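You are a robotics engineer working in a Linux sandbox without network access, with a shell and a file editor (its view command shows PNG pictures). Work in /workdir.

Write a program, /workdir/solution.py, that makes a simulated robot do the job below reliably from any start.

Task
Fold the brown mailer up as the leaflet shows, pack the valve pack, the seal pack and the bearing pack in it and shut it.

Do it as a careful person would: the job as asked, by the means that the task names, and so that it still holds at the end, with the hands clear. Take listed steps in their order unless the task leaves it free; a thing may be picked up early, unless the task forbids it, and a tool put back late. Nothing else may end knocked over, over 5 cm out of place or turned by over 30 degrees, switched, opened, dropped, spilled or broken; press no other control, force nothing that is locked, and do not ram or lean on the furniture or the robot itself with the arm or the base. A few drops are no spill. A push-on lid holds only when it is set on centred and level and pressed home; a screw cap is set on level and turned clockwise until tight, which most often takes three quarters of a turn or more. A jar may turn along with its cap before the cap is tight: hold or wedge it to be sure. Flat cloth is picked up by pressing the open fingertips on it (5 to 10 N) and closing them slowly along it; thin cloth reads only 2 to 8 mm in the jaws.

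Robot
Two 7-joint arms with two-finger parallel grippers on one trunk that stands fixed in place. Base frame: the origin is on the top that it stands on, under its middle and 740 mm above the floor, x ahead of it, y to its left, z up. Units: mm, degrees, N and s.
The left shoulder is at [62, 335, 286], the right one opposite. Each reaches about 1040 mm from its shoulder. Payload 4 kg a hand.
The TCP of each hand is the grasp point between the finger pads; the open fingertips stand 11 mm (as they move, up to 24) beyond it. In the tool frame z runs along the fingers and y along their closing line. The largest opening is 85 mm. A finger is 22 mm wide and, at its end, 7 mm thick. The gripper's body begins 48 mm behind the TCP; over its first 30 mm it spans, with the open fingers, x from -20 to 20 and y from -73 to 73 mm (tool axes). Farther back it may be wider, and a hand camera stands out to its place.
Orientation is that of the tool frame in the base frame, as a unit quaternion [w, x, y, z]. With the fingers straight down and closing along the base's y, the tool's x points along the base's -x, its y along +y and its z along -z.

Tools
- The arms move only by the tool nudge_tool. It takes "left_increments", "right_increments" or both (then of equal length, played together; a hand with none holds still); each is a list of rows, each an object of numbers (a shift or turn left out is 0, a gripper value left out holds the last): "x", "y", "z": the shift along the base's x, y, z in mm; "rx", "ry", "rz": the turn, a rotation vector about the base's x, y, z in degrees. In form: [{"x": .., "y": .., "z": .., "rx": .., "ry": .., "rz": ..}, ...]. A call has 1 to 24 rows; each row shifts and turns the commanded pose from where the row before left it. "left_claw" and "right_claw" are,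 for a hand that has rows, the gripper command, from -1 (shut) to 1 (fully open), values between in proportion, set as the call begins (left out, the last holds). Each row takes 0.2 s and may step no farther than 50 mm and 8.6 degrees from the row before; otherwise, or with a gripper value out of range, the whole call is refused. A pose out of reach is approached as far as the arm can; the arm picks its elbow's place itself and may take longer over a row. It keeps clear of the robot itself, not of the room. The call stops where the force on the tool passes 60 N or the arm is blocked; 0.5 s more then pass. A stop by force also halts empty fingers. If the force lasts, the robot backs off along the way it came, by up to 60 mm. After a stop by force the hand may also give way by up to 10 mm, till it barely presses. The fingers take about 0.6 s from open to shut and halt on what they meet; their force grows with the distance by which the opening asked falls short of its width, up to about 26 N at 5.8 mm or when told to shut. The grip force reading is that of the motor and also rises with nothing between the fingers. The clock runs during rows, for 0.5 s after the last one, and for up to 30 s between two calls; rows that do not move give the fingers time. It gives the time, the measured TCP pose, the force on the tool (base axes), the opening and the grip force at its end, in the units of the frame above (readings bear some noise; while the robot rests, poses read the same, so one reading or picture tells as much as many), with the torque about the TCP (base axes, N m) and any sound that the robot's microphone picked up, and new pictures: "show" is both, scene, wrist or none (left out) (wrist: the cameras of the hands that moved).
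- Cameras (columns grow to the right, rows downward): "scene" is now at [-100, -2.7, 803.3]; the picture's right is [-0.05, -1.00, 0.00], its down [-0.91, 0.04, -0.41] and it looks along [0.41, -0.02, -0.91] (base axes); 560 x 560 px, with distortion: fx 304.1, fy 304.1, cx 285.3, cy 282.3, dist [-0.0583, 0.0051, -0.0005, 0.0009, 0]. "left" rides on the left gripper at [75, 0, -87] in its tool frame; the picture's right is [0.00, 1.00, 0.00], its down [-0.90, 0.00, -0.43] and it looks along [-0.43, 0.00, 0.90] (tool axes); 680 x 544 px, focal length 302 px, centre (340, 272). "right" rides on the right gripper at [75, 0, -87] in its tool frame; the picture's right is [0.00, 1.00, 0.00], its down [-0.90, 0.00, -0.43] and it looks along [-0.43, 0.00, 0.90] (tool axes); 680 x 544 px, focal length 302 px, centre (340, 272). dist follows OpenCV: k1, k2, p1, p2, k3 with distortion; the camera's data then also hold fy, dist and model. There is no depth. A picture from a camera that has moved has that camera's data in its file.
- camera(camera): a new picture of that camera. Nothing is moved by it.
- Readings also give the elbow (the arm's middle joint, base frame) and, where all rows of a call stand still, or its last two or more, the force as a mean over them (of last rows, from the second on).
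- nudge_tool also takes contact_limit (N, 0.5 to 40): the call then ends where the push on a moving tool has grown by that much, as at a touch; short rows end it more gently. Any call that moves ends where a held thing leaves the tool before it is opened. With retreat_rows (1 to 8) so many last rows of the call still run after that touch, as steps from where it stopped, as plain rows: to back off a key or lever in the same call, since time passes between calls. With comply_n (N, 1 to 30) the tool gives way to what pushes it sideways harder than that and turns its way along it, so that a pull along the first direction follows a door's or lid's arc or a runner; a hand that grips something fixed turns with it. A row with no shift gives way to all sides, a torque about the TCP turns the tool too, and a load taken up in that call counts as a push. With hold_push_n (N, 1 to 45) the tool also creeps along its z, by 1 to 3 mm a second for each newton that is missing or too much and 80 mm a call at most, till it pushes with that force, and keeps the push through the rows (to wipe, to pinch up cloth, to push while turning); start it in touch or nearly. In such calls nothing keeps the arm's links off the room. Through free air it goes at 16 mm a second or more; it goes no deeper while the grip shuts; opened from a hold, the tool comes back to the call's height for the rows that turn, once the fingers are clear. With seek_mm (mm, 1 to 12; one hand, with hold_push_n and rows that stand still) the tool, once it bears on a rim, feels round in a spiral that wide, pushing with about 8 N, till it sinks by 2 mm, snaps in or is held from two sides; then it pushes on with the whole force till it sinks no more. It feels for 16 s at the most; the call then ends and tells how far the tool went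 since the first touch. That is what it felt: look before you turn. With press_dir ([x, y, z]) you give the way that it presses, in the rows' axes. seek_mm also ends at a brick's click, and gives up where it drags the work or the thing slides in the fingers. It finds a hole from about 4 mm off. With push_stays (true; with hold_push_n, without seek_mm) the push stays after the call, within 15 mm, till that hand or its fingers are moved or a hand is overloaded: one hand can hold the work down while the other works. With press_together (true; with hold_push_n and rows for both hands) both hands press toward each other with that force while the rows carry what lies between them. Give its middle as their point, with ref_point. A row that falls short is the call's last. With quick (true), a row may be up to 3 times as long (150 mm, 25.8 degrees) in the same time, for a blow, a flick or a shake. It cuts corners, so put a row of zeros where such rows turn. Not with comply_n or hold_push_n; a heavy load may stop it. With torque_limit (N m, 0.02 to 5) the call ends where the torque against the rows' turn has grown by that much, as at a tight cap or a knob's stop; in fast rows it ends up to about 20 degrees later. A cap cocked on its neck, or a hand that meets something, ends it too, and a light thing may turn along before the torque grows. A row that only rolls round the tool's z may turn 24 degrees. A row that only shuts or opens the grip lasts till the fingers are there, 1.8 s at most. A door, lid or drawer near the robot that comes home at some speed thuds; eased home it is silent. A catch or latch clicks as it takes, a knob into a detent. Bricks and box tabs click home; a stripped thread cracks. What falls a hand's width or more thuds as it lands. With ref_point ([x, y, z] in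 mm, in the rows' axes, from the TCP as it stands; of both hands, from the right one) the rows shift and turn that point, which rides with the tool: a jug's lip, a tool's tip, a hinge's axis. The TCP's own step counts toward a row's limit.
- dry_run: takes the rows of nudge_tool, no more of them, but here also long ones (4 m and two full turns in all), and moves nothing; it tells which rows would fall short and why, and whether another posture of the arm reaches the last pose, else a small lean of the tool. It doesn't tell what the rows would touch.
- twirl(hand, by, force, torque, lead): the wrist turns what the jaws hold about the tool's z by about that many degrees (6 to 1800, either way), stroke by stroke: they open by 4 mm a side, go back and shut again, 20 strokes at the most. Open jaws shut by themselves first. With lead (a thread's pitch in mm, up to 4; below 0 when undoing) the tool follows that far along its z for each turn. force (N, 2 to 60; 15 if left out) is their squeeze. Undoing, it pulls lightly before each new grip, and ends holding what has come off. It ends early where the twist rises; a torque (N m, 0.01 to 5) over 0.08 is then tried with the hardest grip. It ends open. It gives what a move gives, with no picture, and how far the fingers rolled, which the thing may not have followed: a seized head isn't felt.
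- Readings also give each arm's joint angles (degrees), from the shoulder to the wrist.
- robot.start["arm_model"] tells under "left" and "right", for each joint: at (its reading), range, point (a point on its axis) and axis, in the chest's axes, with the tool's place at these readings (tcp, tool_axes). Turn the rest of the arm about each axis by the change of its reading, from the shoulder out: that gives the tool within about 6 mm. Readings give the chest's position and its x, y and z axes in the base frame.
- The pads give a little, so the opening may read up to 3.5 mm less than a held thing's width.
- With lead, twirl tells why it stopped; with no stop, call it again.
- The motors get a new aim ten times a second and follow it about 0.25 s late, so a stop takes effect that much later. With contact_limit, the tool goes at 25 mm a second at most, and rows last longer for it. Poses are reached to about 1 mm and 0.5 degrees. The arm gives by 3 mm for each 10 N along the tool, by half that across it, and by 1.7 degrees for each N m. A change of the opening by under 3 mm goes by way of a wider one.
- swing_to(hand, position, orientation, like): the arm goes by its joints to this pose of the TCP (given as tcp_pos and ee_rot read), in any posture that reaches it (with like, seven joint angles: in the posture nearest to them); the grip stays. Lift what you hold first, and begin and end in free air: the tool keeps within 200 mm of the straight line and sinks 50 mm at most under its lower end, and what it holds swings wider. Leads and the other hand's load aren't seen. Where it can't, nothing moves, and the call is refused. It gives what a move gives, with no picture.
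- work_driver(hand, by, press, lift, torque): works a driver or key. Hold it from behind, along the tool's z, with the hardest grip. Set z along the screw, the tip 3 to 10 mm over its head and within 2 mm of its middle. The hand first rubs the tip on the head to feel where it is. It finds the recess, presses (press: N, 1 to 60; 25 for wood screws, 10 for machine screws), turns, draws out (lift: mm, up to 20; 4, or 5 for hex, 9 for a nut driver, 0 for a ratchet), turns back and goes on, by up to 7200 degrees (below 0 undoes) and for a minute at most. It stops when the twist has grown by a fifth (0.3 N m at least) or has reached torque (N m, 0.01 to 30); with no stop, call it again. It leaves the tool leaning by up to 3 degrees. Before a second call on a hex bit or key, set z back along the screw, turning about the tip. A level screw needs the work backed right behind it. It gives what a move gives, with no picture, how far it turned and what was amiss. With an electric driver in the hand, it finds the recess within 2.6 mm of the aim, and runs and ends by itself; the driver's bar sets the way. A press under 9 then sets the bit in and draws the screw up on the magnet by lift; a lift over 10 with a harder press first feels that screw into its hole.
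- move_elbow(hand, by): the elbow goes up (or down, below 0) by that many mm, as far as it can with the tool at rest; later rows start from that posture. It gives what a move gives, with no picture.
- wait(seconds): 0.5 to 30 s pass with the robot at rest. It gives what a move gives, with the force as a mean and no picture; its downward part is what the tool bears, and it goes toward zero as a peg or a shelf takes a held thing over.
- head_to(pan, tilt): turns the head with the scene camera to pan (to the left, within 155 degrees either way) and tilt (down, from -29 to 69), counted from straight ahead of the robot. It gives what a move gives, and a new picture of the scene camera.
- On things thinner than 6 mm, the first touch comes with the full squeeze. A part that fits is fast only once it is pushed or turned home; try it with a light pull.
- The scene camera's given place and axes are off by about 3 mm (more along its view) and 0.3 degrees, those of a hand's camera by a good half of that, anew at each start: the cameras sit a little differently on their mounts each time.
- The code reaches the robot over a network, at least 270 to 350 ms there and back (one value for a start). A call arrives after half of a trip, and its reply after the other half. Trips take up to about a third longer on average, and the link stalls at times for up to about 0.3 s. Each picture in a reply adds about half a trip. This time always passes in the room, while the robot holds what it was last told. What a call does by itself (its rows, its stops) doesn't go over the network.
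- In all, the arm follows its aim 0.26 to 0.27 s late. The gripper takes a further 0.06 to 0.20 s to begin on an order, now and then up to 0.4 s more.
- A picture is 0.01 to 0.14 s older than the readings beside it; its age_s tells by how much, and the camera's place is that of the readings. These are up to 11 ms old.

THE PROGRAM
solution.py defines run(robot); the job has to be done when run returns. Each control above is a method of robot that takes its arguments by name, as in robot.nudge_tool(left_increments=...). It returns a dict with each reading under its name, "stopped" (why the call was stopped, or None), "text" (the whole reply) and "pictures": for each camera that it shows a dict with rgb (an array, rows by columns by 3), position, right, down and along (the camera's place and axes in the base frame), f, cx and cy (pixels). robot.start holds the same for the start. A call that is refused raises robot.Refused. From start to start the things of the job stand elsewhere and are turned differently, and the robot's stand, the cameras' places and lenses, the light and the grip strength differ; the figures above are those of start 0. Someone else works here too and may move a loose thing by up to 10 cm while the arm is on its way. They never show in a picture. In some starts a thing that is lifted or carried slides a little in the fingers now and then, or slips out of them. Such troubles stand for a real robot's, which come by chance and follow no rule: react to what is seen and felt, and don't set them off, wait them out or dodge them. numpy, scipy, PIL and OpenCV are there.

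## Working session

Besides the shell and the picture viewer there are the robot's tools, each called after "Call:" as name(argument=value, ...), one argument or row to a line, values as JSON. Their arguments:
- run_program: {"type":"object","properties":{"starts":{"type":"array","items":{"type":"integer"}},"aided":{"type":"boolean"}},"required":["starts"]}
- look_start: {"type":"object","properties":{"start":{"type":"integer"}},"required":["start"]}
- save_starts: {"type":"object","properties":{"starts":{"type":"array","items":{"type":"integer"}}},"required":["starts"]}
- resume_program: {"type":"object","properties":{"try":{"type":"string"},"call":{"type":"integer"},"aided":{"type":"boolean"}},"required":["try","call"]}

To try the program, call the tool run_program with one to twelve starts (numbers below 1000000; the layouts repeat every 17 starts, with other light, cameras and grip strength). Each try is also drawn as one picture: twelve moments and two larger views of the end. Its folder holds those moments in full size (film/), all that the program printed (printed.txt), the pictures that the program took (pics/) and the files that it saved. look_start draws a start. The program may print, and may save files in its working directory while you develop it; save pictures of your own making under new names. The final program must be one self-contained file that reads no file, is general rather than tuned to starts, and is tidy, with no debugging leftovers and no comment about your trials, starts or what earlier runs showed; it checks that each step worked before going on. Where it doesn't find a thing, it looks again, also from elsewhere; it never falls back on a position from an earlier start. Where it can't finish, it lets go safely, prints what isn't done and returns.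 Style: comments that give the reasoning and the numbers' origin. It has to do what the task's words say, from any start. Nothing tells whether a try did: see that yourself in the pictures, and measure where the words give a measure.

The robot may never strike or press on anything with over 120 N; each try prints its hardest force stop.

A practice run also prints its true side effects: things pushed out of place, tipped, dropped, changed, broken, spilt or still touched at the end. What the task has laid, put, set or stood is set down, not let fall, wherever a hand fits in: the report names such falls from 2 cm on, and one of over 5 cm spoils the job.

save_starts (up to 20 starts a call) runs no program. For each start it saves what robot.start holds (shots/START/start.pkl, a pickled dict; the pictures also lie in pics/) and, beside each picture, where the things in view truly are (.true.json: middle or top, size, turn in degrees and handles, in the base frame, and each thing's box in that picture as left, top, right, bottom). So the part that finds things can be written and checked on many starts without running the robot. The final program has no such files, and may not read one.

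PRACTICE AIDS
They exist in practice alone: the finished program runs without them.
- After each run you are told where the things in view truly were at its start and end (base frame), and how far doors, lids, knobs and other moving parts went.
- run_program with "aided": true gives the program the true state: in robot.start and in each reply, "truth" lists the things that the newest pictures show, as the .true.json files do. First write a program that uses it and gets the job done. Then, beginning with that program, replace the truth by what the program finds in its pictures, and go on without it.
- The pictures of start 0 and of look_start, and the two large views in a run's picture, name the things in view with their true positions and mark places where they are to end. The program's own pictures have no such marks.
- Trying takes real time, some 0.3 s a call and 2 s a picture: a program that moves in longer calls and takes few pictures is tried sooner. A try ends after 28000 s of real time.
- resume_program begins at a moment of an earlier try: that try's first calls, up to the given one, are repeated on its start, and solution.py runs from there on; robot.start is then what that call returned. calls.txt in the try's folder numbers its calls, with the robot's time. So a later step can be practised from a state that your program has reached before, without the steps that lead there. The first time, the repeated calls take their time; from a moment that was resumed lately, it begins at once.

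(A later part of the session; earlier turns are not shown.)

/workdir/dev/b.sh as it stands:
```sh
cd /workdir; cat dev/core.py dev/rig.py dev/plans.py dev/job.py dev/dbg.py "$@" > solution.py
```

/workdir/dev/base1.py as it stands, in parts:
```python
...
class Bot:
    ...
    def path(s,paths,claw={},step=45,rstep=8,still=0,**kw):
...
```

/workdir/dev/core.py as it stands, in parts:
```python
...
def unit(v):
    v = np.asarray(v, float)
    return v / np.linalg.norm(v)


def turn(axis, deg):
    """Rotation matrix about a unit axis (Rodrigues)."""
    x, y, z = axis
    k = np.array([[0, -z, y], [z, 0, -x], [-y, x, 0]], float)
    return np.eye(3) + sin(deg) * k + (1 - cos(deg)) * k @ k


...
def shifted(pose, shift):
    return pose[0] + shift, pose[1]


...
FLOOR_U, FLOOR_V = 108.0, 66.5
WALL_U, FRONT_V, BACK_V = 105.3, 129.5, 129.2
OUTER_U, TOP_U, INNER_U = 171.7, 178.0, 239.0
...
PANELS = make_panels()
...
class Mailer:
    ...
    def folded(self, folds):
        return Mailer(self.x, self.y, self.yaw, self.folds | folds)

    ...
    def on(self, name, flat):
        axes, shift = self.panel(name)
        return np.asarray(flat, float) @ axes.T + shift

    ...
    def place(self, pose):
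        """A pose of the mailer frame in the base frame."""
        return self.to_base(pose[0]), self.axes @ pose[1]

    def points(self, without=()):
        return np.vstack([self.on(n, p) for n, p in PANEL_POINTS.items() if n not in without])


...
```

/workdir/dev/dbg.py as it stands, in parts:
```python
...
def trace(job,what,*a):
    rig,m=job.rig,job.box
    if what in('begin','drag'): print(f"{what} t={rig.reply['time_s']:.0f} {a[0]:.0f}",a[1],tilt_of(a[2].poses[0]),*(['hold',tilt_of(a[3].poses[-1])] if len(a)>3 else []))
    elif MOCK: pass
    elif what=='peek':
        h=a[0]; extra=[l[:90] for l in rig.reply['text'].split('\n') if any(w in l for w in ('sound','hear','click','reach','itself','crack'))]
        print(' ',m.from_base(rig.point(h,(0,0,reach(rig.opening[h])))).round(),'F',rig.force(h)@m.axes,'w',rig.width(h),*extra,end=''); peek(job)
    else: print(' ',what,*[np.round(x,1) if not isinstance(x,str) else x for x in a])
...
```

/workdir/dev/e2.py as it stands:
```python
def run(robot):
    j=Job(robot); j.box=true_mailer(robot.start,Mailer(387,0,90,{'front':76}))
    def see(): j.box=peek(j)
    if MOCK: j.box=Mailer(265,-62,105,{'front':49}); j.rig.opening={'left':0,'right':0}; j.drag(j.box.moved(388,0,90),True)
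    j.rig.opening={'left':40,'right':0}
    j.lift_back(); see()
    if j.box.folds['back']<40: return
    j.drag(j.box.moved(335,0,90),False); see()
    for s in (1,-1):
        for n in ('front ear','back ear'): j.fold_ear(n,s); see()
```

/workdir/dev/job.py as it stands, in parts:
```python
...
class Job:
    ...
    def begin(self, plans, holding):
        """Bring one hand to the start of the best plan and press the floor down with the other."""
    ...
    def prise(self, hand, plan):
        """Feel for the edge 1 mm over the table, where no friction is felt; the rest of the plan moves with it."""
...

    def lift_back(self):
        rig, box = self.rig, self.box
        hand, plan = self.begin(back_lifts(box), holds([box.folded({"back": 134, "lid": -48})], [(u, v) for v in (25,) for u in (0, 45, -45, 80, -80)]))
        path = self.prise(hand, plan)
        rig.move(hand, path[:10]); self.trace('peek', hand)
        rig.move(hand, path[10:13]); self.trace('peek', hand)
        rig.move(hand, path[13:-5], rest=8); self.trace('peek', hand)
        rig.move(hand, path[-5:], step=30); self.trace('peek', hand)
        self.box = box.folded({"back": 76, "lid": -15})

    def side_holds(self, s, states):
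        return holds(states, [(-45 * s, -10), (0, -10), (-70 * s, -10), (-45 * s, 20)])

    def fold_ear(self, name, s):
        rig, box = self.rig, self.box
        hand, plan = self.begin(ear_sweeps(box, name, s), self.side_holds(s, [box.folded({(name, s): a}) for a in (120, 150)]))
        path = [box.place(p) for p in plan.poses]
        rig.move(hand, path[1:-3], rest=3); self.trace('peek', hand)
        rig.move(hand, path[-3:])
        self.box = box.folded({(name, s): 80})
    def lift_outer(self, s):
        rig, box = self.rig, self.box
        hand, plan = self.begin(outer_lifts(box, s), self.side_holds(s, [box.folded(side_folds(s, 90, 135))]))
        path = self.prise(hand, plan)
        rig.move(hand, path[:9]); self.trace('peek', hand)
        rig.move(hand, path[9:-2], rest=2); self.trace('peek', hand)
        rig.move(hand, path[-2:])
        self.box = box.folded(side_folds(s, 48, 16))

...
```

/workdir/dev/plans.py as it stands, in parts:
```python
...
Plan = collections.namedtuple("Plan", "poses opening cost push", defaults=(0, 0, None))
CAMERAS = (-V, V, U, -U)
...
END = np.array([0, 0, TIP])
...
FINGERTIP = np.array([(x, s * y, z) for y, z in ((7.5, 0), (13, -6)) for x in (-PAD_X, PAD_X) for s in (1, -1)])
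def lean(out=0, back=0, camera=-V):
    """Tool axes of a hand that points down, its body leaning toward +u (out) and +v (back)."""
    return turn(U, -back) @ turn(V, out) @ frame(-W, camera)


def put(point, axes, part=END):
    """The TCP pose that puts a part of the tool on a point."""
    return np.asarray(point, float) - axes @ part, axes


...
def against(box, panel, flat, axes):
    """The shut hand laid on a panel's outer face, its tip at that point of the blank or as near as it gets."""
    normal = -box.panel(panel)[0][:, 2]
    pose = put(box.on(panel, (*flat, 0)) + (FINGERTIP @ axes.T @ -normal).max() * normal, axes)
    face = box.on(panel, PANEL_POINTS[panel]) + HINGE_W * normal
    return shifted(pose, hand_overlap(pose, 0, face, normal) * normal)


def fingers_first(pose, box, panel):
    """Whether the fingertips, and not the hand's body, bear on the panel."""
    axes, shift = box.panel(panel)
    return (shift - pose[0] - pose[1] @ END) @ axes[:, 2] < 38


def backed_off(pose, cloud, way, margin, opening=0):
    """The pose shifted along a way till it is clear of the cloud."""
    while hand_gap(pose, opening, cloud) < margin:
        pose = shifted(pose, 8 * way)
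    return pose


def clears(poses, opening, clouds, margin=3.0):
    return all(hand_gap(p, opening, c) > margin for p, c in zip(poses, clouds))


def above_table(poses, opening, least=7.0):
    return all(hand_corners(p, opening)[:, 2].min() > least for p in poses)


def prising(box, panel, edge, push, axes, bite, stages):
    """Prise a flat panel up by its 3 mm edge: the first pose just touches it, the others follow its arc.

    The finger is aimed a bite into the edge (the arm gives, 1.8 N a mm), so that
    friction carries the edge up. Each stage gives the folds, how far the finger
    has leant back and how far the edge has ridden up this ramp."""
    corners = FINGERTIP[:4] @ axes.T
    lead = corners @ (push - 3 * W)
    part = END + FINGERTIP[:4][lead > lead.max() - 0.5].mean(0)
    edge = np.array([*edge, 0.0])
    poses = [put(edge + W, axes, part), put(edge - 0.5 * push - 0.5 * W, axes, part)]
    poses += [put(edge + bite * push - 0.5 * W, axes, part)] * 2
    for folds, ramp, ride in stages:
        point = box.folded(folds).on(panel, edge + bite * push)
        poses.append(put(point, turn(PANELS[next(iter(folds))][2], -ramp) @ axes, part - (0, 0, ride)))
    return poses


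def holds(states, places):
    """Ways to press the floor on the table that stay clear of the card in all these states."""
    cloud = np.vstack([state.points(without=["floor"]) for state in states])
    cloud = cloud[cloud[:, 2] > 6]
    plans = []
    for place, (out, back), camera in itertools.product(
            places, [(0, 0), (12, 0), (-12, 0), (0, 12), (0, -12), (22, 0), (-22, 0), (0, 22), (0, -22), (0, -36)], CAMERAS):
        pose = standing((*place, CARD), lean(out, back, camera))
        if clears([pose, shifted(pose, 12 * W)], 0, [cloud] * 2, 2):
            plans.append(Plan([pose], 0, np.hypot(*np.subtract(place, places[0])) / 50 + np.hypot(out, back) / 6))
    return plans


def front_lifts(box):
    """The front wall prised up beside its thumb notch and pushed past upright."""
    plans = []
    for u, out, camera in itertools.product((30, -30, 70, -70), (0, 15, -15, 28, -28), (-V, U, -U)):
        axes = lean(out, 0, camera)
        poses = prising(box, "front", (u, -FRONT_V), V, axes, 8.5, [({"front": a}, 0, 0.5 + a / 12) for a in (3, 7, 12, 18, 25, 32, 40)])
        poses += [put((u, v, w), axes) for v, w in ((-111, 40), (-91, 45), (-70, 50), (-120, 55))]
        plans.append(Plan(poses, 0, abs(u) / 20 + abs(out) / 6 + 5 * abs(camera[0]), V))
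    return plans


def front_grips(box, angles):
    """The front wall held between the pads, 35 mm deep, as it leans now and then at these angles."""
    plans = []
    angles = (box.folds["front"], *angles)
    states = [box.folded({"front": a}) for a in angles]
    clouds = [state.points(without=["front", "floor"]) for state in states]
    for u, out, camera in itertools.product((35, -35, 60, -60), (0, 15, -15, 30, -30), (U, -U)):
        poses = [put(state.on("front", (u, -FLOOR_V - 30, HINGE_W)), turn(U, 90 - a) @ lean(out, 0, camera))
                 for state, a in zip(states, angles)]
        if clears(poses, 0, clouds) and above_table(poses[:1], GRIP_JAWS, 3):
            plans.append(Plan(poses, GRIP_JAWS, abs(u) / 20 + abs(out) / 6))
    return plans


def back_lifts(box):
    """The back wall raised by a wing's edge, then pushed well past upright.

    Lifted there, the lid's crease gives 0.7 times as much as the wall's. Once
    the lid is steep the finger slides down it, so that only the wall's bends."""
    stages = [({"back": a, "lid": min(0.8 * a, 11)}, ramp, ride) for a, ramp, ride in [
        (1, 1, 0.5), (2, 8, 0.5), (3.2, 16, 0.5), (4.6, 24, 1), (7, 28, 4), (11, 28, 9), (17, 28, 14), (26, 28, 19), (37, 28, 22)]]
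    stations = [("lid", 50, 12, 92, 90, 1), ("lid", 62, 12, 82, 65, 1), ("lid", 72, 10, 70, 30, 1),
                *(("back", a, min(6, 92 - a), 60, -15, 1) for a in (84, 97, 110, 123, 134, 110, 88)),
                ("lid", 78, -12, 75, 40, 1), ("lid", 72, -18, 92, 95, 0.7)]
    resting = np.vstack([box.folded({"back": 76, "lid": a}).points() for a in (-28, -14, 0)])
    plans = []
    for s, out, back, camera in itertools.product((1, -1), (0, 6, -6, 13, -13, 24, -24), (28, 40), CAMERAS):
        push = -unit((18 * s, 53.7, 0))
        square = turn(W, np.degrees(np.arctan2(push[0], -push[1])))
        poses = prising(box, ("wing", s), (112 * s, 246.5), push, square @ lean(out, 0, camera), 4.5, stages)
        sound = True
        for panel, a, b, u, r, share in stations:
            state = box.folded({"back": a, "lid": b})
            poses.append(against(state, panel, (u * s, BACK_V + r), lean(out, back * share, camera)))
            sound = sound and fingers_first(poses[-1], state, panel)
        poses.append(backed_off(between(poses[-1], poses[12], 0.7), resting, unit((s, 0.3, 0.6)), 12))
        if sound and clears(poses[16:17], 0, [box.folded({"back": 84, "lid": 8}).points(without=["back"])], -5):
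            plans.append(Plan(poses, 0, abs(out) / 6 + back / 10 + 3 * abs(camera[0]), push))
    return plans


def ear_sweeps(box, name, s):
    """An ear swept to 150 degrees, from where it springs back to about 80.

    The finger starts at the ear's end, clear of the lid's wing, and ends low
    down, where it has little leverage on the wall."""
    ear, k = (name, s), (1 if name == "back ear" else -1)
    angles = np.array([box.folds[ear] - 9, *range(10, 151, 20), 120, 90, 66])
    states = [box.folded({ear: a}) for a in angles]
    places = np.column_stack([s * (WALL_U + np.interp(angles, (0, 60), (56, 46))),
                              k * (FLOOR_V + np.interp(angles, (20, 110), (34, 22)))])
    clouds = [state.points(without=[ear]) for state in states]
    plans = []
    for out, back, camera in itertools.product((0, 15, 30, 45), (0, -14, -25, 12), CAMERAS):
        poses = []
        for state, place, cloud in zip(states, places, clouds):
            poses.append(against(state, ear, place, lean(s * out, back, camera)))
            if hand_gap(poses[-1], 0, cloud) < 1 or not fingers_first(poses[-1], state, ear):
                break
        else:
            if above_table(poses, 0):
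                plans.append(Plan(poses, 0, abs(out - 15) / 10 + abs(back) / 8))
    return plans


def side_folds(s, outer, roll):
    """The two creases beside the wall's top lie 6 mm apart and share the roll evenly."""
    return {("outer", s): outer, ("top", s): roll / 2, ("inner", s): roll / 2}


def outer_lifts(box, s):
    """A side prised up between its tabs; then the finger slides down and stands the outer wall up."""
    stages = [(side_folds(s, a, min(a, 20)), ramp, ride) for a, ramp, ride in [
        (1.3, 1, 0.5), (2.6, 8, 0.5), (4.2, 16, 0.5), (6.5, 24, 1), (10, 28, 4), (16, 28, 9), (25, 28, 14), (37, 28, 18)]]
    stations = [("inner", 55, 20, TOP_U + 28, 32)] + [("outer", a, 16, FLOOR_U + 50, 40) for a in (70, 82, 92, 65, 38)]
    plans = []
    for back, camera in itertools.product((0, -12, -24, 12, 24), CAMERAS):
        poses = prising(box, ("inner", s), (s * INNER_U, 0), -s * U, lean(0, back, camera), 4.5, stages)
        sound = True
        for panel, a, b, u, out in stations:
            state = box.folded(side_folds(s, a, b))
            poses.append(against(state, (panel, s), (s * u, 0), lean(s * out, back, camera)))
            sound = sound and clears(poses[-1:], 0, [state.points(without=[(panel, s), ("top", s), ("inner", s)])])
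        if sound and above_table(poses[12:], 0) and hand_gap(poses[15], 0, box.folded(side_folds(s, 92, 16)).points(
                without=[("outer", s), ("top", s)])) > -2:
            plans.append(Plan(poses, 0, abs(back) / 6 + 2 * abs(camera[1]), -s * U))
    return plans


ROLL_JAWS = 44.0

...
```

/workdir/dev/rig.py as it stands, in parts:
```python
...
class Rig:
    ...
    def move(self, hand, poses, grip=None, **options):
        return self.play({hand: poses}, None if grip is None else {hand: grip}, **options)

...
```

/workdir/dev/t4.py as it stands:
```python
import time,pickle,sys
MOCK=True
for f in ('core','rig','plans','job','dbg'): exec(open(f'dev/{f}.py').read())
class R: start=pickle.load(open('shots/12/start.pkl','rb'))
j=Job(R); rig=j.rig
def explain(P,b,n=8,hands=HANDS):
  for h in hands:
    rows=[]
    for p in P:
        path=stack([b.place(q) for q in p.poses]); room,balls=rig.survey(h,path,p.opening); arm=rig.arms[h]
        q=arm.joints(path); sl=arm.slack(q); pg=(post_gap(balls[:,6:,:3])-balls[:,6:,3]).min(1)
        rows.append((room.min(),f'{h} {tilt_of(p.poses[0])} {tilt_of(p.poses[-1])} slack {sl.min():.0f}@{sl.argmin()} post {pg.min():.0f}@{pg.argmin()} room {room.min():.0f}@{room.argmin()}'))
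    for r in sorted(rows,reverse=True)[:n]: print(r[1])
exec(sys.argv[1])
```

Call:
resume_program(
  try="020_start12",
  call=28,
  aided=true,
)

```text
start 12: the program ran to its end; ended at 95 s after 21 calls; force stops 0; side effects: spares mailer is still touched; picture: runs/022_start12/film.png
truly, at the start (base frame, mm): brown mailer middle [265.0, -62.0, 2.0], turned 105.0 degrees; valve pack middle [279.0, -392.0, 10.0], turned 102.0 degrees; brown mailer inside top [262.0, -63.0, 3.0], turned 105.0 degrees; seal pack middle [171.0, -310.0, 9.0], turned 112.0 degrees; bearing pack middle [71.0, 183.0, 9.0], turned 96.0 degrees; brown mailer left inner wall middle [320.0, -264.0, 2.0], turned to 0.0 degrees (shut 90.0, open 0.0); brown mailer front wall middle [360.0, -36.0, 2.0], turned to 0.0 degrees (shut 90.0, open 0.0); brown mailer left front ear middle [394.0, -167.0, 2.0], turned to -0.0 degrees (shut 90.0, open 0.0); brown mailer left wall top middle [311.0, -231.0, 2.0], turned to 0.0 degrees (shut 90.0, open 0.0); brown mailer left outer wall middle [302.0, -197.0, 2.0], turned to 0.0 degrees (shut 90.0, open 0.0); brown mailer right front ear middle [324.0, 93.0, 2.0], turned to -0.0 degrees (shut 90.0, open 0.0); brown mailer left back ear middle [207.0, -217.0, 2.0], turned to 0.0 degrees (shut 90.0, open 0.0)
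truly, at the end (base frame, mm): brown mailer middle [391.0, 1.0, 2.0], turned 89.0 degrees; valve pack middle [279.0, -392.0, 10.0], turned 102.0 degrees; brown mailer inside top [387.0, 1.0, 3.0], turned 89.0 degrees; seal pack middle [171.0, -310.0, 9.0], turned 112.0 degrees; bearing pack middle [71.0, 183.0, 9.0], turned 96.0 degrees; brown mailer front wall middle [465.0, 0.0, 32.0], turned to 75.8 degrees (shut 90.0, open 0.0); brown mailer back wall middle [293.0, 3.0, 2.0], turned to 0.0 degrees (shut 90.0, open 0.0); brown mailer right lid wing middle [198.0, 125.0, 8.0], turned to -0.7 degrees (shut 90.0, open 0.0); brown mailer right outer wall middle [394.0, 141.0, 2.0], turned to 0.3 degrees (shut 90.0, open 0.0); brown mailer left outer wall middle [389.0, -139.0, 2.0], turned to 0.5 degrees (shut 90.0, open 0.0); brown mailer right front ear middle [468.0, 135.0, 31.0], turned to -1.0 degrees (shut 90.0, open 0.0); brown mailer left front ear middle [463.0, -135.0, 31.0], turned to -1.0 degrees (shut 90.0, open 0.0); brown mailer right back ear middle [297.0, 138.0, 2.0], turned to 0.0 degrees (shut 90.0, open 0.0); brown mailer left back ear middle [292.0, -132.0, 2.0], turned to 0.5 degrees (shut 90.0, open 0.0); brown mailer right wall top middle [394.0, 176.0, 2.0], turned to -0.0 degrees (shut 90.0, open 0.0); brown mailer left wall top middle [388.0, -173.0, 2.0], turned to -0.0 degrees (shut 90.0, open 0.0)
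truly, parts that move: brown mailer left inner wall turns from 90 (shut) to 0 (open) degrees: 0 at the start, 0 to 0 on the way, 0 at the end; brown mailer front wall turns from 90 (shut) to 0 (open) degrees: 0 at the start, 0 to 76.1 on the way, 75.8 at the end; brown mailer left front ear turns from 90 (shut) to 0 (open) degrees: -0 at the start, -1 to -0 on the way, -1 at the end; brown mailer left wall top turns from 90 (shut) to 0 (open) degrees: 0 at the start, 0 to 0 on the way, -0 at the end; brown mailer left outer wall turns from 90 (shut) to 0 (open) degrees: 0 at the start, 0 to 0.5 on the way, 0.5 at the end; brown mailer right front ear turns from 90 (shut) to 0 (open) degrees: -0 at the start, -1 to -0 on the way, -1 at the end; brown mailer left back ear turns from 90 (shut) to 0 (open) degrees: 0 at the start, 0 to 0.5 on the way, 0.5 at the end; brown mailer right lid wing turns from 90 (shut) to 0 (open) degrees: -0 at the start, -0.7 to 9.2 on the way, -0.7 at the end
  edge -1.3
  bite [3.1 8.9 1.2]
0 [122.5 254.1  12.7] F [3.2 7.7 0.3] None   T X=388 Y=1 back=3 fe-=-1 front=76 lid=2 w+=3 yaw=90
1 [122.7 250.7  25.6] F [ 6.4 10.4  1.6] None   T back=5 lid=6 w+=5
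2 [123.5 234.6  57.4] F [ 4.7 12.6  4.3] None   T X=391 back=2 fe+=-1 lid=27 w+=9 yaw=89
3 [123.7 190.8 100.9] F [-0.   0.2 -0.5] None   T back=-0 lid=6 w+=-1
4 [ 70.3 103.2  89.4] F [ 0.2 -0.2  0.7] None   T 
5 [60.7 73.4 49.9] F [-0.   0.1  0.6] None   T 
over [60.9 39.4 40.4] F [ 0.  -0.4  0.1] None   T 
off [147.1 193.4 126.2] F [-0.3  0.3 -0.9] None   T
```

```bash
cd /workdir
python3 - <<'EOF'
p=open('dev/plans.py').read()
a=p.index('def prising'); b=p.index('def holds')
p=p[:a]+'''def prising(box, panel, edge, push, axes, bite, bent, ramp=0):
    """Prise a flat panel up by its 3 mm edge, let it spring back and get under it.

    The first pose just touches the edge. The finger is then aimed a bite into
    it (the arm gives, 1.8 N a mm), so that friction carries it along the arc
    that bent(angle) gives. It sticks there until it is let go. Bent to 44
    degrees it stays at about 18, and now lies on the finger's side."""
    corners = FINGERTIP[:4] @ axes.T
    lead = corners @ (push - 3 * W)
    part = END + FINGERTIP[:4][lead > lead.max() - 0.5].mean(0)
    edge = np.array([*edge, 0.0])
    poses = [put(edge + W, axes, part), put(edge - 0.5 * push - 0.5 * W, axes, part)]
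    poses += [put(edge + bite * push - 0.5 * W, axes, part)] * 2
    hinge = PANELS[next(iter(bent(0)))][2]
    for angle, depth, ride, share in [*((a, bite, 0, 0) for a in (2.5, 6, 11, 18, 26, 35, 44)), (30, bite / 2, 0, 0),
                                      (16, -3, 0, 0), (3, -5, 0, 0), (20, 2, 14, 0), (30, 2, 17, 0.1), (40, 2, 20, 0.4),
                                      (50, 2, 24, 0.7), (60, 2, 26, 1)]:
        point = box.folded(bent(angle)).on(panel, edge + depth * push)
        poses.append(put(point - 0.5 * W, turn(hinge, -ramp * share) @ axes, part - (0, 0, ride)))
    return poses


'''+p[b:]
p=p.replace('''V, axes, 8.5, [({"front": a}, 0, 0.5 + a / 12) for a in (3, 7, 12, 18, 25, 32, 40)])
        poses += [put((u, v, w), axes) for v, w in ((-111, 40), (-91, 45), (-70, 50), (-120, 55))]''','''V, axes, 8.5, lambda a: {"front": a})
        poses += [put((u, v, w), axes) for v, w in ((-91, 42), (-70, 50), (-120, 55))]''')
a=p.index('def back_lifts'); b=p.index('def ear_sweeps')
p=p[:a]+'''def back_lifts(box):
    """The lid prised up by a wing's edge; then the finger slides down it and pushes the back wall well past upright.

    The finger bears on the lid ever nearer to its crease, till the wall's crease is the one that gives."""
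    stations = [("lid", 0, 68, 97, 70), ("lid", 0, 78, 88, 42), ("lid", 0, 88, 80, 24), ("lid", 10, 82, 76, 22),
                ("lid", 22, 74, 72, 16), ("lid", 36, 60, 68, 8), ("back", 54, 40, 64, -5),
                *(("back", a, 92 - a, 60, -15) for a in (70, 86, 102, 118, 134, 110, 88)),
                ("lid", 78, -8, 75, 40), ("lid", 72, -10, 92, 95)]
    resting = np.vstack([box.folded({"back": 76, "lid": a}).points() for a in (-20, -5, 10)])
    plans = []
    for s, out, back, camera in itertools.product((1, -1), (0, 10, -10, 22, -22), (24, 36), CAMERAS):
        push = -unit((18 * s, 53.7, 0))
        square = turn(W, np.degrees(np.arctan2(push[0], -push[1])))
        poses = prising(box, ("wing", s), (112 * s, 246.5), push, square @ lean(out, 0, camera), 5, lambda a: {"lid": a}, back)
        sound = True
        for panel, a, b, u, r in stations:
            state = box.folded({"back": a, "lid": b})
            poses.append(against(state, panel, (u * s, BACK_V + r), lean(out, back, camera)))
            sound = sound and (a == 0 or fingers_first(poses[-1], state, panel, 20 if a < 50 else 38))
        poses.append(backed_off(poses[-1], resting, unit((s, 0.3, 0.6)), 12))
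        if sound:
            plans.append(Plan(poses, 0, abs(out) / 6 + 3 * abs(camera[0]), push))
    return plans


'''+p[b:]
p=p.replace('def fingers_first(pose, box, panel):','def fingers_first(pose, box, panel, within=38):').replace('@ axes[:, 2] < 38','@ axes[:, 2] < within')
a=p.index('def outer_lifts'); b=p.index('ROLL_JAWS =')
p=p[:a]+'''def outer_lifts(box, s):
    """A side prised up between its tabs; then the finger slides down and stands the outer wall up."""
    stations = [("inner", 0, 70, TOP_U + 22, 20), ("inner", 12, 66, TOP_U + 18, 22), ("inner", 26, 56, TOP_U + 12, 26),
                *(("outer", a, 40, FLOOR_U + r, 34) for a, r in ((44, 60), (60, 54), (76, 50), (92, 50), (65, 54), (38, 62)))]
    plans = []
    for back, camera in itertools.product((0, -12, -24, 12, 24), CAMERAS):
        poses = prising(box, ("inner", s), (s * INNER_U, 0), -s * U, lean(0, back, camera), 5.5, lambda a: side_folds(s, 0, a), 15)
        sound = True
        for panel, a, b, u, out in stations:
            state = box.folded(side_folds(s, a, b))
            poses.append(against(state, (panel, s), (s * u, 0), lean(s * out, back, camera)))
            sound = sound and clears(poses[-1:], 0, [state.points(without=[("outer", s), ("top", s), ("inner", s)])])
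        if sound and above_table(poses[19:], 0, 3):
            plans.append(Plan(poses, 0, abs(back) / 6 + 2 * abs(camera[1]), -s * U))
    return plans


'''+p[b:]
open('dev/plans.py','w').write(p)
p=open('dev/job.py').read()
p=p.replace('''        rig.move(hand, path[:10]); self.trace('peek', hand)
        rig.move(hand, path[10:13]); self.trace('peek', hand)
        rig.move(hand, path[13:-5], rest=8); self.trace('peek', hand)
''','''        rig.move(hand, path[:8]); self.trace('peek', hand)
        rig.move(hand, path[8:11]); self.trace('peek', hand)
        rig.move(hand, path[11:16]); self.trace('peek', hand)
        rig.move(hand, path[16:19]); self.trace('peek', hand)
        rig.move(hand, path[19:22]); self.trace('peek', hand)
        rig.move(hand, path[22:-5], rest=8); self.trace('peek', hand)
''')
p=p.replace('''        rig.move(hand, path[:9]); self.trace('peek', hand)
        rig.move(hand, path[9:-2], rest=2); self.trace('peek', hand)
''','''        rig.move(hand, path[:8]); self.trace('peek', hand)
        rig.move(hand, path[8:16]); self.trace('peek', hand)
        rig.move(hand, path[16:19]); self.trace('peek', hand)
        rig.move(hand, path[19:-2], rest=2); self.trace('peek', hand)
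''')
p=p.replace("self.box = box.folded(side_folds(s, 48, 16))","self.box = box.folded(side_folds(s, 48, 35))")
p=p.replace('{"back": 76, "lid": -15}','{"back": 76, "lid": -5}')
open('dev/job.py','w').write(p)
EOF
python3 dev/t4.py "
b=Mailer(388,0,90,{'front':76}); P=back_lifts(b); print(len(P)); explain(P,b,5,['left'])"; sh dev/b.sh dev/e2.py; python3 dev/mock.py 12 2>&1 | grep -v '^ '
```

```text
42
left lean(-9,-3,-v)@[-108.  259.    2.] lean(-11,24,-v)@[-139.  160.  164.] slack 75@18 post 53@19 room 53@19
left lean(-9,-3,+v)@[-108.  259.    2.] lean(-11,24,+v)@[-139.  160.  164.] slack 112@30 post 53@19 room 53@19
left lean(-0,-0,-v)@[-115.  257.    1.] lean(-0,24,-v)@[-145.  162.  168.] slack 59@18 post 48@18 room 48@18
left lean(-0,-0,+v)@[-115.  257.    1.] lean(-0,24,+v)@[-145.  162.  168.] slack 66@30 post 48@18 room 48@18
left lean(-21,-7,-v)@[-109.  259.    4.] lean(-24,22,-v)@[-139.  160.  164.] slack 84@35 post 48@19 room 48@19
drag t=0 26 left lean(-0,-41,-u)@[ 35. -86.  24.]
begin t=23 19 left lean(-0,-0,+v)@[-115.  257.    1.] hold lean(-0,-36,-v)@[ 0. 25.  9.]
drag t=50 27 left lean(-0,-14,-u)@[-35. -74.  31.]
begin t=69 27 left lean(15,-0,-v)@[158. -99.  28.] hold lean(-0,-0,-v)@[-70. -10.   3.]
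begin t=82 36 left lean(32,-21,-v)@[156. 114.  25.] hold lean(-0,-0,-v)@[-70. -10.   3.]
begin t=89 27 right lean(-15,-0,-u)@[-158. -101.   28.] hold lean(-0,-0,-v)@[ 45. -10.   3.]
begin t=102 36 right lean(-32,-21,+v)@[-156.  114.   25.] hold lean(-0,-0,-v)@[ 45. -10.   3.]
start 12 sim 113 calls 50 pics 6 cpu 15.8
```

Call:
resume_program(
  try="019_start12",
  call=23,
  aided=true,
)

```text
start 12: the program ran to its end; ended at 87 s after 21 calls; force stops 0; side effects: spares mailer is still touched; picture: runs/023_start12/film.png
truly, at the start (base frame, mm): brown mailer middle [265.0, -62.0, 2.0], turned 105.0 degrees; valve pack middle [279.0, -392.0, 10.0], turned 102.0 degrees; brown mailer inside top [262.0, -63.0, 3.0], turned 105.0 degrees; seal pack middle [171.0, -310.0, 9.0], turned 112.0 degrees; bearing pack middle [71.0, 183.0, 9.0], turned 96.0 degrees; brown mailer left inner wall middle [320.0, -264.0, 2.0], turned to 0.0 degrees (shut 90.0, open 0.0); brown mailer front wall middle [360.0, -36.0, 2.0], turned to 0.0 degrees (shut 90.0, open 0.0); brown mailer left front ear middle [394.0, -167.0, 2.0], turned to -0.0 degrees (shut 90.0, open 0.0); brown mailer left wall top middle [311.0, -231.0, 2.0], turned to 0.0 degrees (shut 90.0, open 0.0); brown mailer left outer wall middle [302.0, -197.0, 2.0], turned to 0.0 degrees (shut 90.0, open 0.0); brown mailer right front ear middle [324.0, 93.0, 2.0], turned to -0.0 degrees (shut 90.0, open 0.0); brown mailer left back ear middle [207.0, -217.0, 2.0], turned to 0.0 degrees (shut 90.0, open 0.0)
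truly, at the end (base frame, mm): brown mailer middle [397.0, 6.0, 2.0], turned 91.0 degrees; valve pack middle [279.0, -392.0, 10.0], turned 102.0 degrees; brown mailer inside top [393.0, 6.0, 3.0], turned 91.0 degrees; seal pack middle [171.0, -310.0, 9.0], turned 112.0 degrees; bearing pack middle [71.0, 183.0, 9.0], turned 96.0 degrees; brown mailer front wall middle [471.0, 8.0, 32.0], turned to 75.3 degrees (shut 90.0, open 0.0); brown mailer back wall middle [298.0, 4.0, 2.0], turned to 0.0 degrees (shut 90.0, open 0.0); brown mailer left outer wall middle [399.0, -134.0, 2.0], turned to 0.1 degrees (shut 90.0, open 0.0); brown mailer right outer wall middle [394.0, 146.0, 2.0], turned to 0.3 degrees (shut 90.0, open 0.0); brown mailer left lid wing middle [210.0, -101.0, 39.0], turned to 75.0 degrees (shut 90.0, open 0.0); brown mailer left back ear middle [303.0, -131.0, 2.0], turned to 0.8 degrees (shut 90.0, open 0.0); brown mailer left front ear middle [474.0, -127.0, 31.0], turned to -1.0 degrees (shut 90.0, open 0.0); brown mailer right back ear middle [297.0, 139.0, 2.0], turned to 1.1 degrees (shut 90.0, open 0.0); brown mailer right front ear middle [468.0, 142.0, 31.0], turned to -1.0 degrees (shut 90.0, open 0.0); brown mailer left wall top middle [400.0, -169.0, 2.0], turned to -0.0 degrees (shut 90.0, open 0.0); brown mailer lid middle [204.0, 2.0, 17.0], turned to 13.6 degrees (shut 90.0, open 0.0)
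truly, parts that move: brown mailer left inner wall turns from 90 (shut) to 0 (open) degrees: 0 at the start, 0 to 0 on the way, -0 at the end; brown mailer front wall turns from 90 (shut) to 0 (open) degrees: 0 at the start, 0 to 76.1 on the way, 75.3 at the end; brown mailer left front ear turns from 90 (shut) to 0 (open) degrees: -0 at the start, -1 to -0 on the way, -1 at the end; brown mailer left wall top turns from 90 (shut) to 0 (open) degrees: 0 at the start, 0 to 0 on the way, -0 at the end; brown mailer left outer wall turns from 90 (shut) to 0 (open) degrees: 0 at the start, 0 to 0.3 on the way, 0.1 at the end; brown mailer right front ear turns from 90 (shut) to 0 (open) degrees: -0 at the start, -1 to -0 on the way, -1 at the end; brown mailer left back ear turns from 90 (shut) to 0 (open) degrees: 0 at the start, 0 to 0.9 on the way, 0.8 at the end; brown mailer back wall turns from 90 (shut) to 0 (open) degrees: -0.4 at the start, -0.4 to 4 on the way, 0 at the end
   T X=388 Y=1 fe+=-1 fe-=-1 front=76 yaw=90
begin t=50 19 left lean(-0,-0,+v)@[-115.  257.    1.] hold lean(-0,-36,-v)@[ 0. 25.  9.]
  edge -1.4
  bite [-3.5  7.3  1.2]
  [-117.  228.   80.] F [-4.   8.6  3.7] w 0.0   T X=390 Y=3 back=4 lid=34 w-=9
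  [-117.  262.    4.] F [-0.6  1.7  0. ] w 0.0   T back=-0 lid=10 w-=1
  [-120.  194.   76.] F [-6.3  7.5  4.9] w 0.0   T X=391 lid=46 tuck=-9 w-=54 yaw=91
  [-82. 143.  27.] F [-2.1  0.8  2.1] w 0.0   T X=397 Y=6 be+=1 lid=9 tuck=-1 w-=142
  [-68. 128.  48.] F [0.4 0.3 0. ] w 0.0   T lid=14 w-=75
  [-61.  38.  40.] F [ 0.1 -0.5 -0.3] w 0.0   T 
  [-145.  162.  168.] F [ 0.7  0.2 -0.5] w 0.0   T 
   T
```

```bash
cd /workdir
python3 - <<'EOF'
p=open('dev/plans.py').read()
a=p.index('def prising'); b=p.index('def holds')
p=p[:a]+'''def prising(box, panel, edge, push, axes, bite, bent):
    """A flat panel prised up by its 3 mm edge to 100 degrees, from where it springs back to about 50.

    The first pose just touches the edge. The finger is then aimed a bite into
    it (the arm gives, 1.8 N a mm across the tool and 3.3 along it), so that
    friction carries the edge along the arc that bent(angle) gives."""
    corners = FINGERTIP[:4] @ axes.T
    lead = corners @ (push - 3 * W)
    part = END + FINGERTIP[:4][lead > lead.max() - 0.5].mean(0)
    edge = np.array([*edge, 0.0])
    poses = [put(edge + W, axes, part), put(edge - 0.5 * push - 0.5 * W, axes, part)]
    poses += [put(edge + bite * push - 0.5 * W, axes, part)] * 2
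    for angle in (2.5, 6, 11, 18, 26, 35, 45, 56, 67, 78, 89, 100):
        point = box.folded(bent(angle)).on(panel, edge + bite * (1 - angle / 250) * push)
        poses.append(put(point - 0.5 * W, axes, part))
    return poses + [shifted(poses[-1], 14 * W - 22 * push)]


'''+p[b:]
a=p.index('def front_lifts'); b=p.index('def front_grips')
p=p[:a]+'''def front_lifts(box):
    """The front wall prised up beside its thumb notch."""
    return [Plan(prising(box, "front", (u, -FRONT_V), V, lean(out, 0, camera), 8, lambda a: {"front": a}),
                 0, abs(u) / 20 + abs(out) / 6 + 5 * abs(camera[0]), V)
            for u, out, camera in itertools.product((30, -30, 70, -70), (0, 15, -15, 28, -28), (-V, U, -U))]


'''+p[b:]
a=p.index('def back_lifts'); b=p.index('def ear_sweeps')
p=p[:a]+'''def lid_lifts(box):
    """The lid prised up at the root of a wing, with the narrow side of the hand to the tuck flap."""
    plans = []
    for s, out, camera in itertools.product((1, -1), (0, 5), (U, -U)):
        poses = prising(box, "lid", (113 * s, 249.8), -V, lean(s * out, 0, camera), 5.5, lambda a: {"lid": a})
        plans.append(Plan(poses, 0, out / 2, -V))
    return plans


def back_pushes(box):
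    """The finger stands the lid up, slides down it till the back wall's crease is the one that gives, and overfolds that."""
    stations = [("tuck", 0, box.folds["lid"] - 14, 160, 0), ("tuck", 0, 58, 156, 0.2), ("tuck", 0, 74, 146, 0.6),
                ("lid", 0, 90, 116, 1), ("lid", 0, 92, 60, 1), ("lid", 0, 94, 23, 1), ("lid", 10, 86, 22, 1),
                ("lid", 22, 76, 17, 1), ("lid", 36, 62, 9, 1), ("back", 54, 40, -5, 1),
                *(("back", a, 92 - a, -15, 1) for a in (70, 86, 102, 118, 134, 110, 88))]
    states = [box.folded({"back": a, "lid": b}) for _, a, b, _, _ in stations]
    resting = np.vstack([box.folded({"back": 76, "lid": a}).points() for a in (-10, 0, 10)])
    plans = []
    for u, out, back, camera in itertools.product((0, 50, -50), (0, 14, -14, 28, -28), (24, 36), CAMERAS):
        poses = [against(state, panel, (u, BACK_V + r), lean(out, back * share, camera))
                 for state, (panel, _, _, r, share) in zip(states, stations)]
        if fingers_first(poses[5], states[5], "lid", 16):
            poses.append(backed_off(poses[-1], resting, unit((0, 1, 0.5)), 8))
            plans.append(Plan(poses, 0, abs(out) / 6 + abs(u) / 25 + 3 * abs(camera[0])))
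    return plans


'''+p[b:]
a=p.index('def outer_lifts'); b=p.index('ROLL_JAWS =')
p=p[:a]+'''def side_lifts(box, s):
    """The inner wall prised up between its tabs; then the finger gets behind it, slides down and stands the outer wall up."""
    stations = [("inner", 0, 34, TOP_U + 44, 15), ("inner", 0, 62, TOP_U + 40, 20), ("inner", 0, 88, TOP_U + 30, 22),
                ("inner", 0, 92, TOP_U + 14, 22), ("inner", 12, 84, TOP_U + 13, 24), ("inner", 26, 70, TOP_U + 8, 28),
                *(("outer", a, 50, FLOOR_U + r, 32) for a, r in ((44, 60), (60, 54), (76, 50), (92, 50), (65, 54), (38, 62)))]
    plans = []
    for back, camera in itertools.product((0, -12, -24, 12, 24), CAMERAS):
        poses = prising(box, ("inner", s), (s * INNER_U, 0), -s * U, lean(0, back, camera), 6, lambda a: side_folds(s, 0, a))
        poses.append(put((s * (INNER_U + 6), 0, 70), lean(s * 12, back, camera)))
        sound = True
        for panel, a, b, u, out in stations:
            state = box.folded(side_folds(s, a, b))
            poses.append(against(state, (panel, s), (s * u, 0), lean(s * out, back, camera)))
            sound = sound and clears(poses[-1:], 0, [state.points(without=[("outer", s), ("top", s), ("inner", s)])])
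        if sound and above_table(poses[17:], 0, 3):
            plans.append(Plan(poses, 0, abs(back) / 6 + 2 * abs(camera[1]), -s * U))
    return plans


'''+p[b:]
open('dev/plans.py','w').write(p)
p=open('dev/job.py').read()
a=p.index('    def lift_back'); b=p.index('    def side_holds')
p=p[:a]+'''    def lift_back(self):
        rig, box = self.rig, self.box
        holding = holds([box.folded({"back": 134, "lid": -48})], [(u, v) for v in (25,) for u in (0, 45, -45, 80, -80)])
        hand, plan = self.begin(lid_lifts(box), holding)
        path = self.prise(hand, plan)
        rig.move(hand, path[:8]); self.trace('peek', hand)
        rig.move(hand, path[8:-1]); self.trace('peek', hand)
        rig.move(hand, path[-1:]); self.trace('peek', hand)
        self.box = box = box.folded({"lid": 50})
        hand, plan = self.begin(back_pushes(box), holding)
        path = [box.place(p) for p in plan.poses]
        rig.move(hand, path[1:4]); self.trace('peek', hand)
        rig.move(hand, path[4:6]); self.trace('peek', hand)
        rig.move(hand, path[6:10]); self.trace('peek', hand)
        rig.move(hand, path[10:-3], rest=8); self.trace('peek', hand)
        rig.move(hand, path[-3:], step=30); self.trace('peek', hand)
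        self.box = box.folded({"back": 76, "lid": 0})

'''+p[b:]
p=p.replace('outer_lifts(box, s)','side_lifts(box, s)')
p=p.replace('''        rig.move(hand, path[:8]); self.trace('peek', hand)
        rig.move(hand, path[8:16]); self.trace('peek', hand)
        rig.move(hand, path[16:19]); self.trace('peek', hand)
        rig.move(hand, path[19:-2], rest=2); self.trace('peek', hand)
''','''        rig.move(hand, path[:13]); self.trace('peek', hand)
        rig.move(hand, path[13:16]); self.trace('peek', hand)
        rig.move(hand, path[16:19]); self.trace('peek', hand)
        rig.move(hand, path[19:22]); self.trace('peek', hand)
        rig.move(hand, path[22:-2], rest=2); self.trace('peek', hand)
''')
p=p.replace("side_folds(s, 48, 35)","side_folds(s, 48, 50)")
open('dev/job.py','w').write(p)
EOF
python3 dev/t4.py "
b=Mailer(388,0,90,{'front':76}); P=lid_lifts(b); print(len(P)); explain(P,b,4,['left']); b=b.folded({'lid':50}); P=back_pushes(b); print(len(P)); explain(P,b,3,['left'])"; sh dev/b.sh dev/e2.py; python3 dev/mock.py 12 2>&1 | grep -v '^ '
```

```text
8
left lean(-0,-0,-u)@[-113.  257.    1.] lean(-0,-0,-u)@[-113.  140.  131.] slack 72@1 post 60@1 room 60@1
left lean(-5,-0,-u)@[-102.  257.    2.] lean(-5,-0,-u)@[-102.  140.  132.] slack 94@1 post 58@1 room 58@1
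left lean(-0,-0,+u)@[-113.  257.    1.] lean(-0,-0,+u)@[-113.  140.  131.] slack 6@1 post 50@1 room 6@1
left lean(-5,-0,+u)@[-102.  257.    2.] lean(-5,-0,+u)@[-102.  140.  132.] slack 4@1 post 52@1 room 4@1
86
left lean(-28,-0,-v)@[-50. 293.  48.] lean(-30,21,-v)@[-50. 210. 113.] slack 102@2 post 34@0 room 34@0
left lean(-28,-0,+v)@[-50. 293.  48.] lean(-33,31,+v)@[-50. 138.  77.] slack 102@2 post 34@0 room 34@0
left lean(-28,-0,+v)@[-50. 293.  48.] lean(-30,21,+v)@[-50. 167.  92.] slack 102@2 post 34@0 room 34@0
drag t=0 26 left lean(-0,-41,-u)@[ 35. -86.  24.]
begin t=23 -13 left lean(-0,-0,-u)@[-113.  257.    1.] hold lean(-0,-36,-v)@[-45.  25.   9.]
!! MOCK call 15 {'arms': (-5,)}
begin t=40 19 right lean(-0,-0,-v)@[-50. 283.  62.] hold lean(-0,-36,-v)@[45. 25.  9.]
drag t=63 27 right lean(-0,-14,-u)@[-35. -74.  31.]
begin t=78 28 left lean(15,-0,+u)@[ 158. -101.   28.] hold lean(-0,-0,-u)@[-45. -10.   3.]
begin t=90 36 left lean(32,-21,+v)@[156. 114.  25.] hold lean(-0,-0,-u)@[-45. -10.   3.]
begin t=101 27 right lean(-15,-0,-u)@[-158. -101.   28.] hold lean(-0,-0,+u)@[ 45. -10.   3.]
begin t=113 36 right lean(-32,-21,+v)@[-156.  114.   25.] hold lean(-0,-0,+u)@[ 45. -10.   3.]
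start 12 sim 124 calls 54 pics 6 cpu 21.7
```

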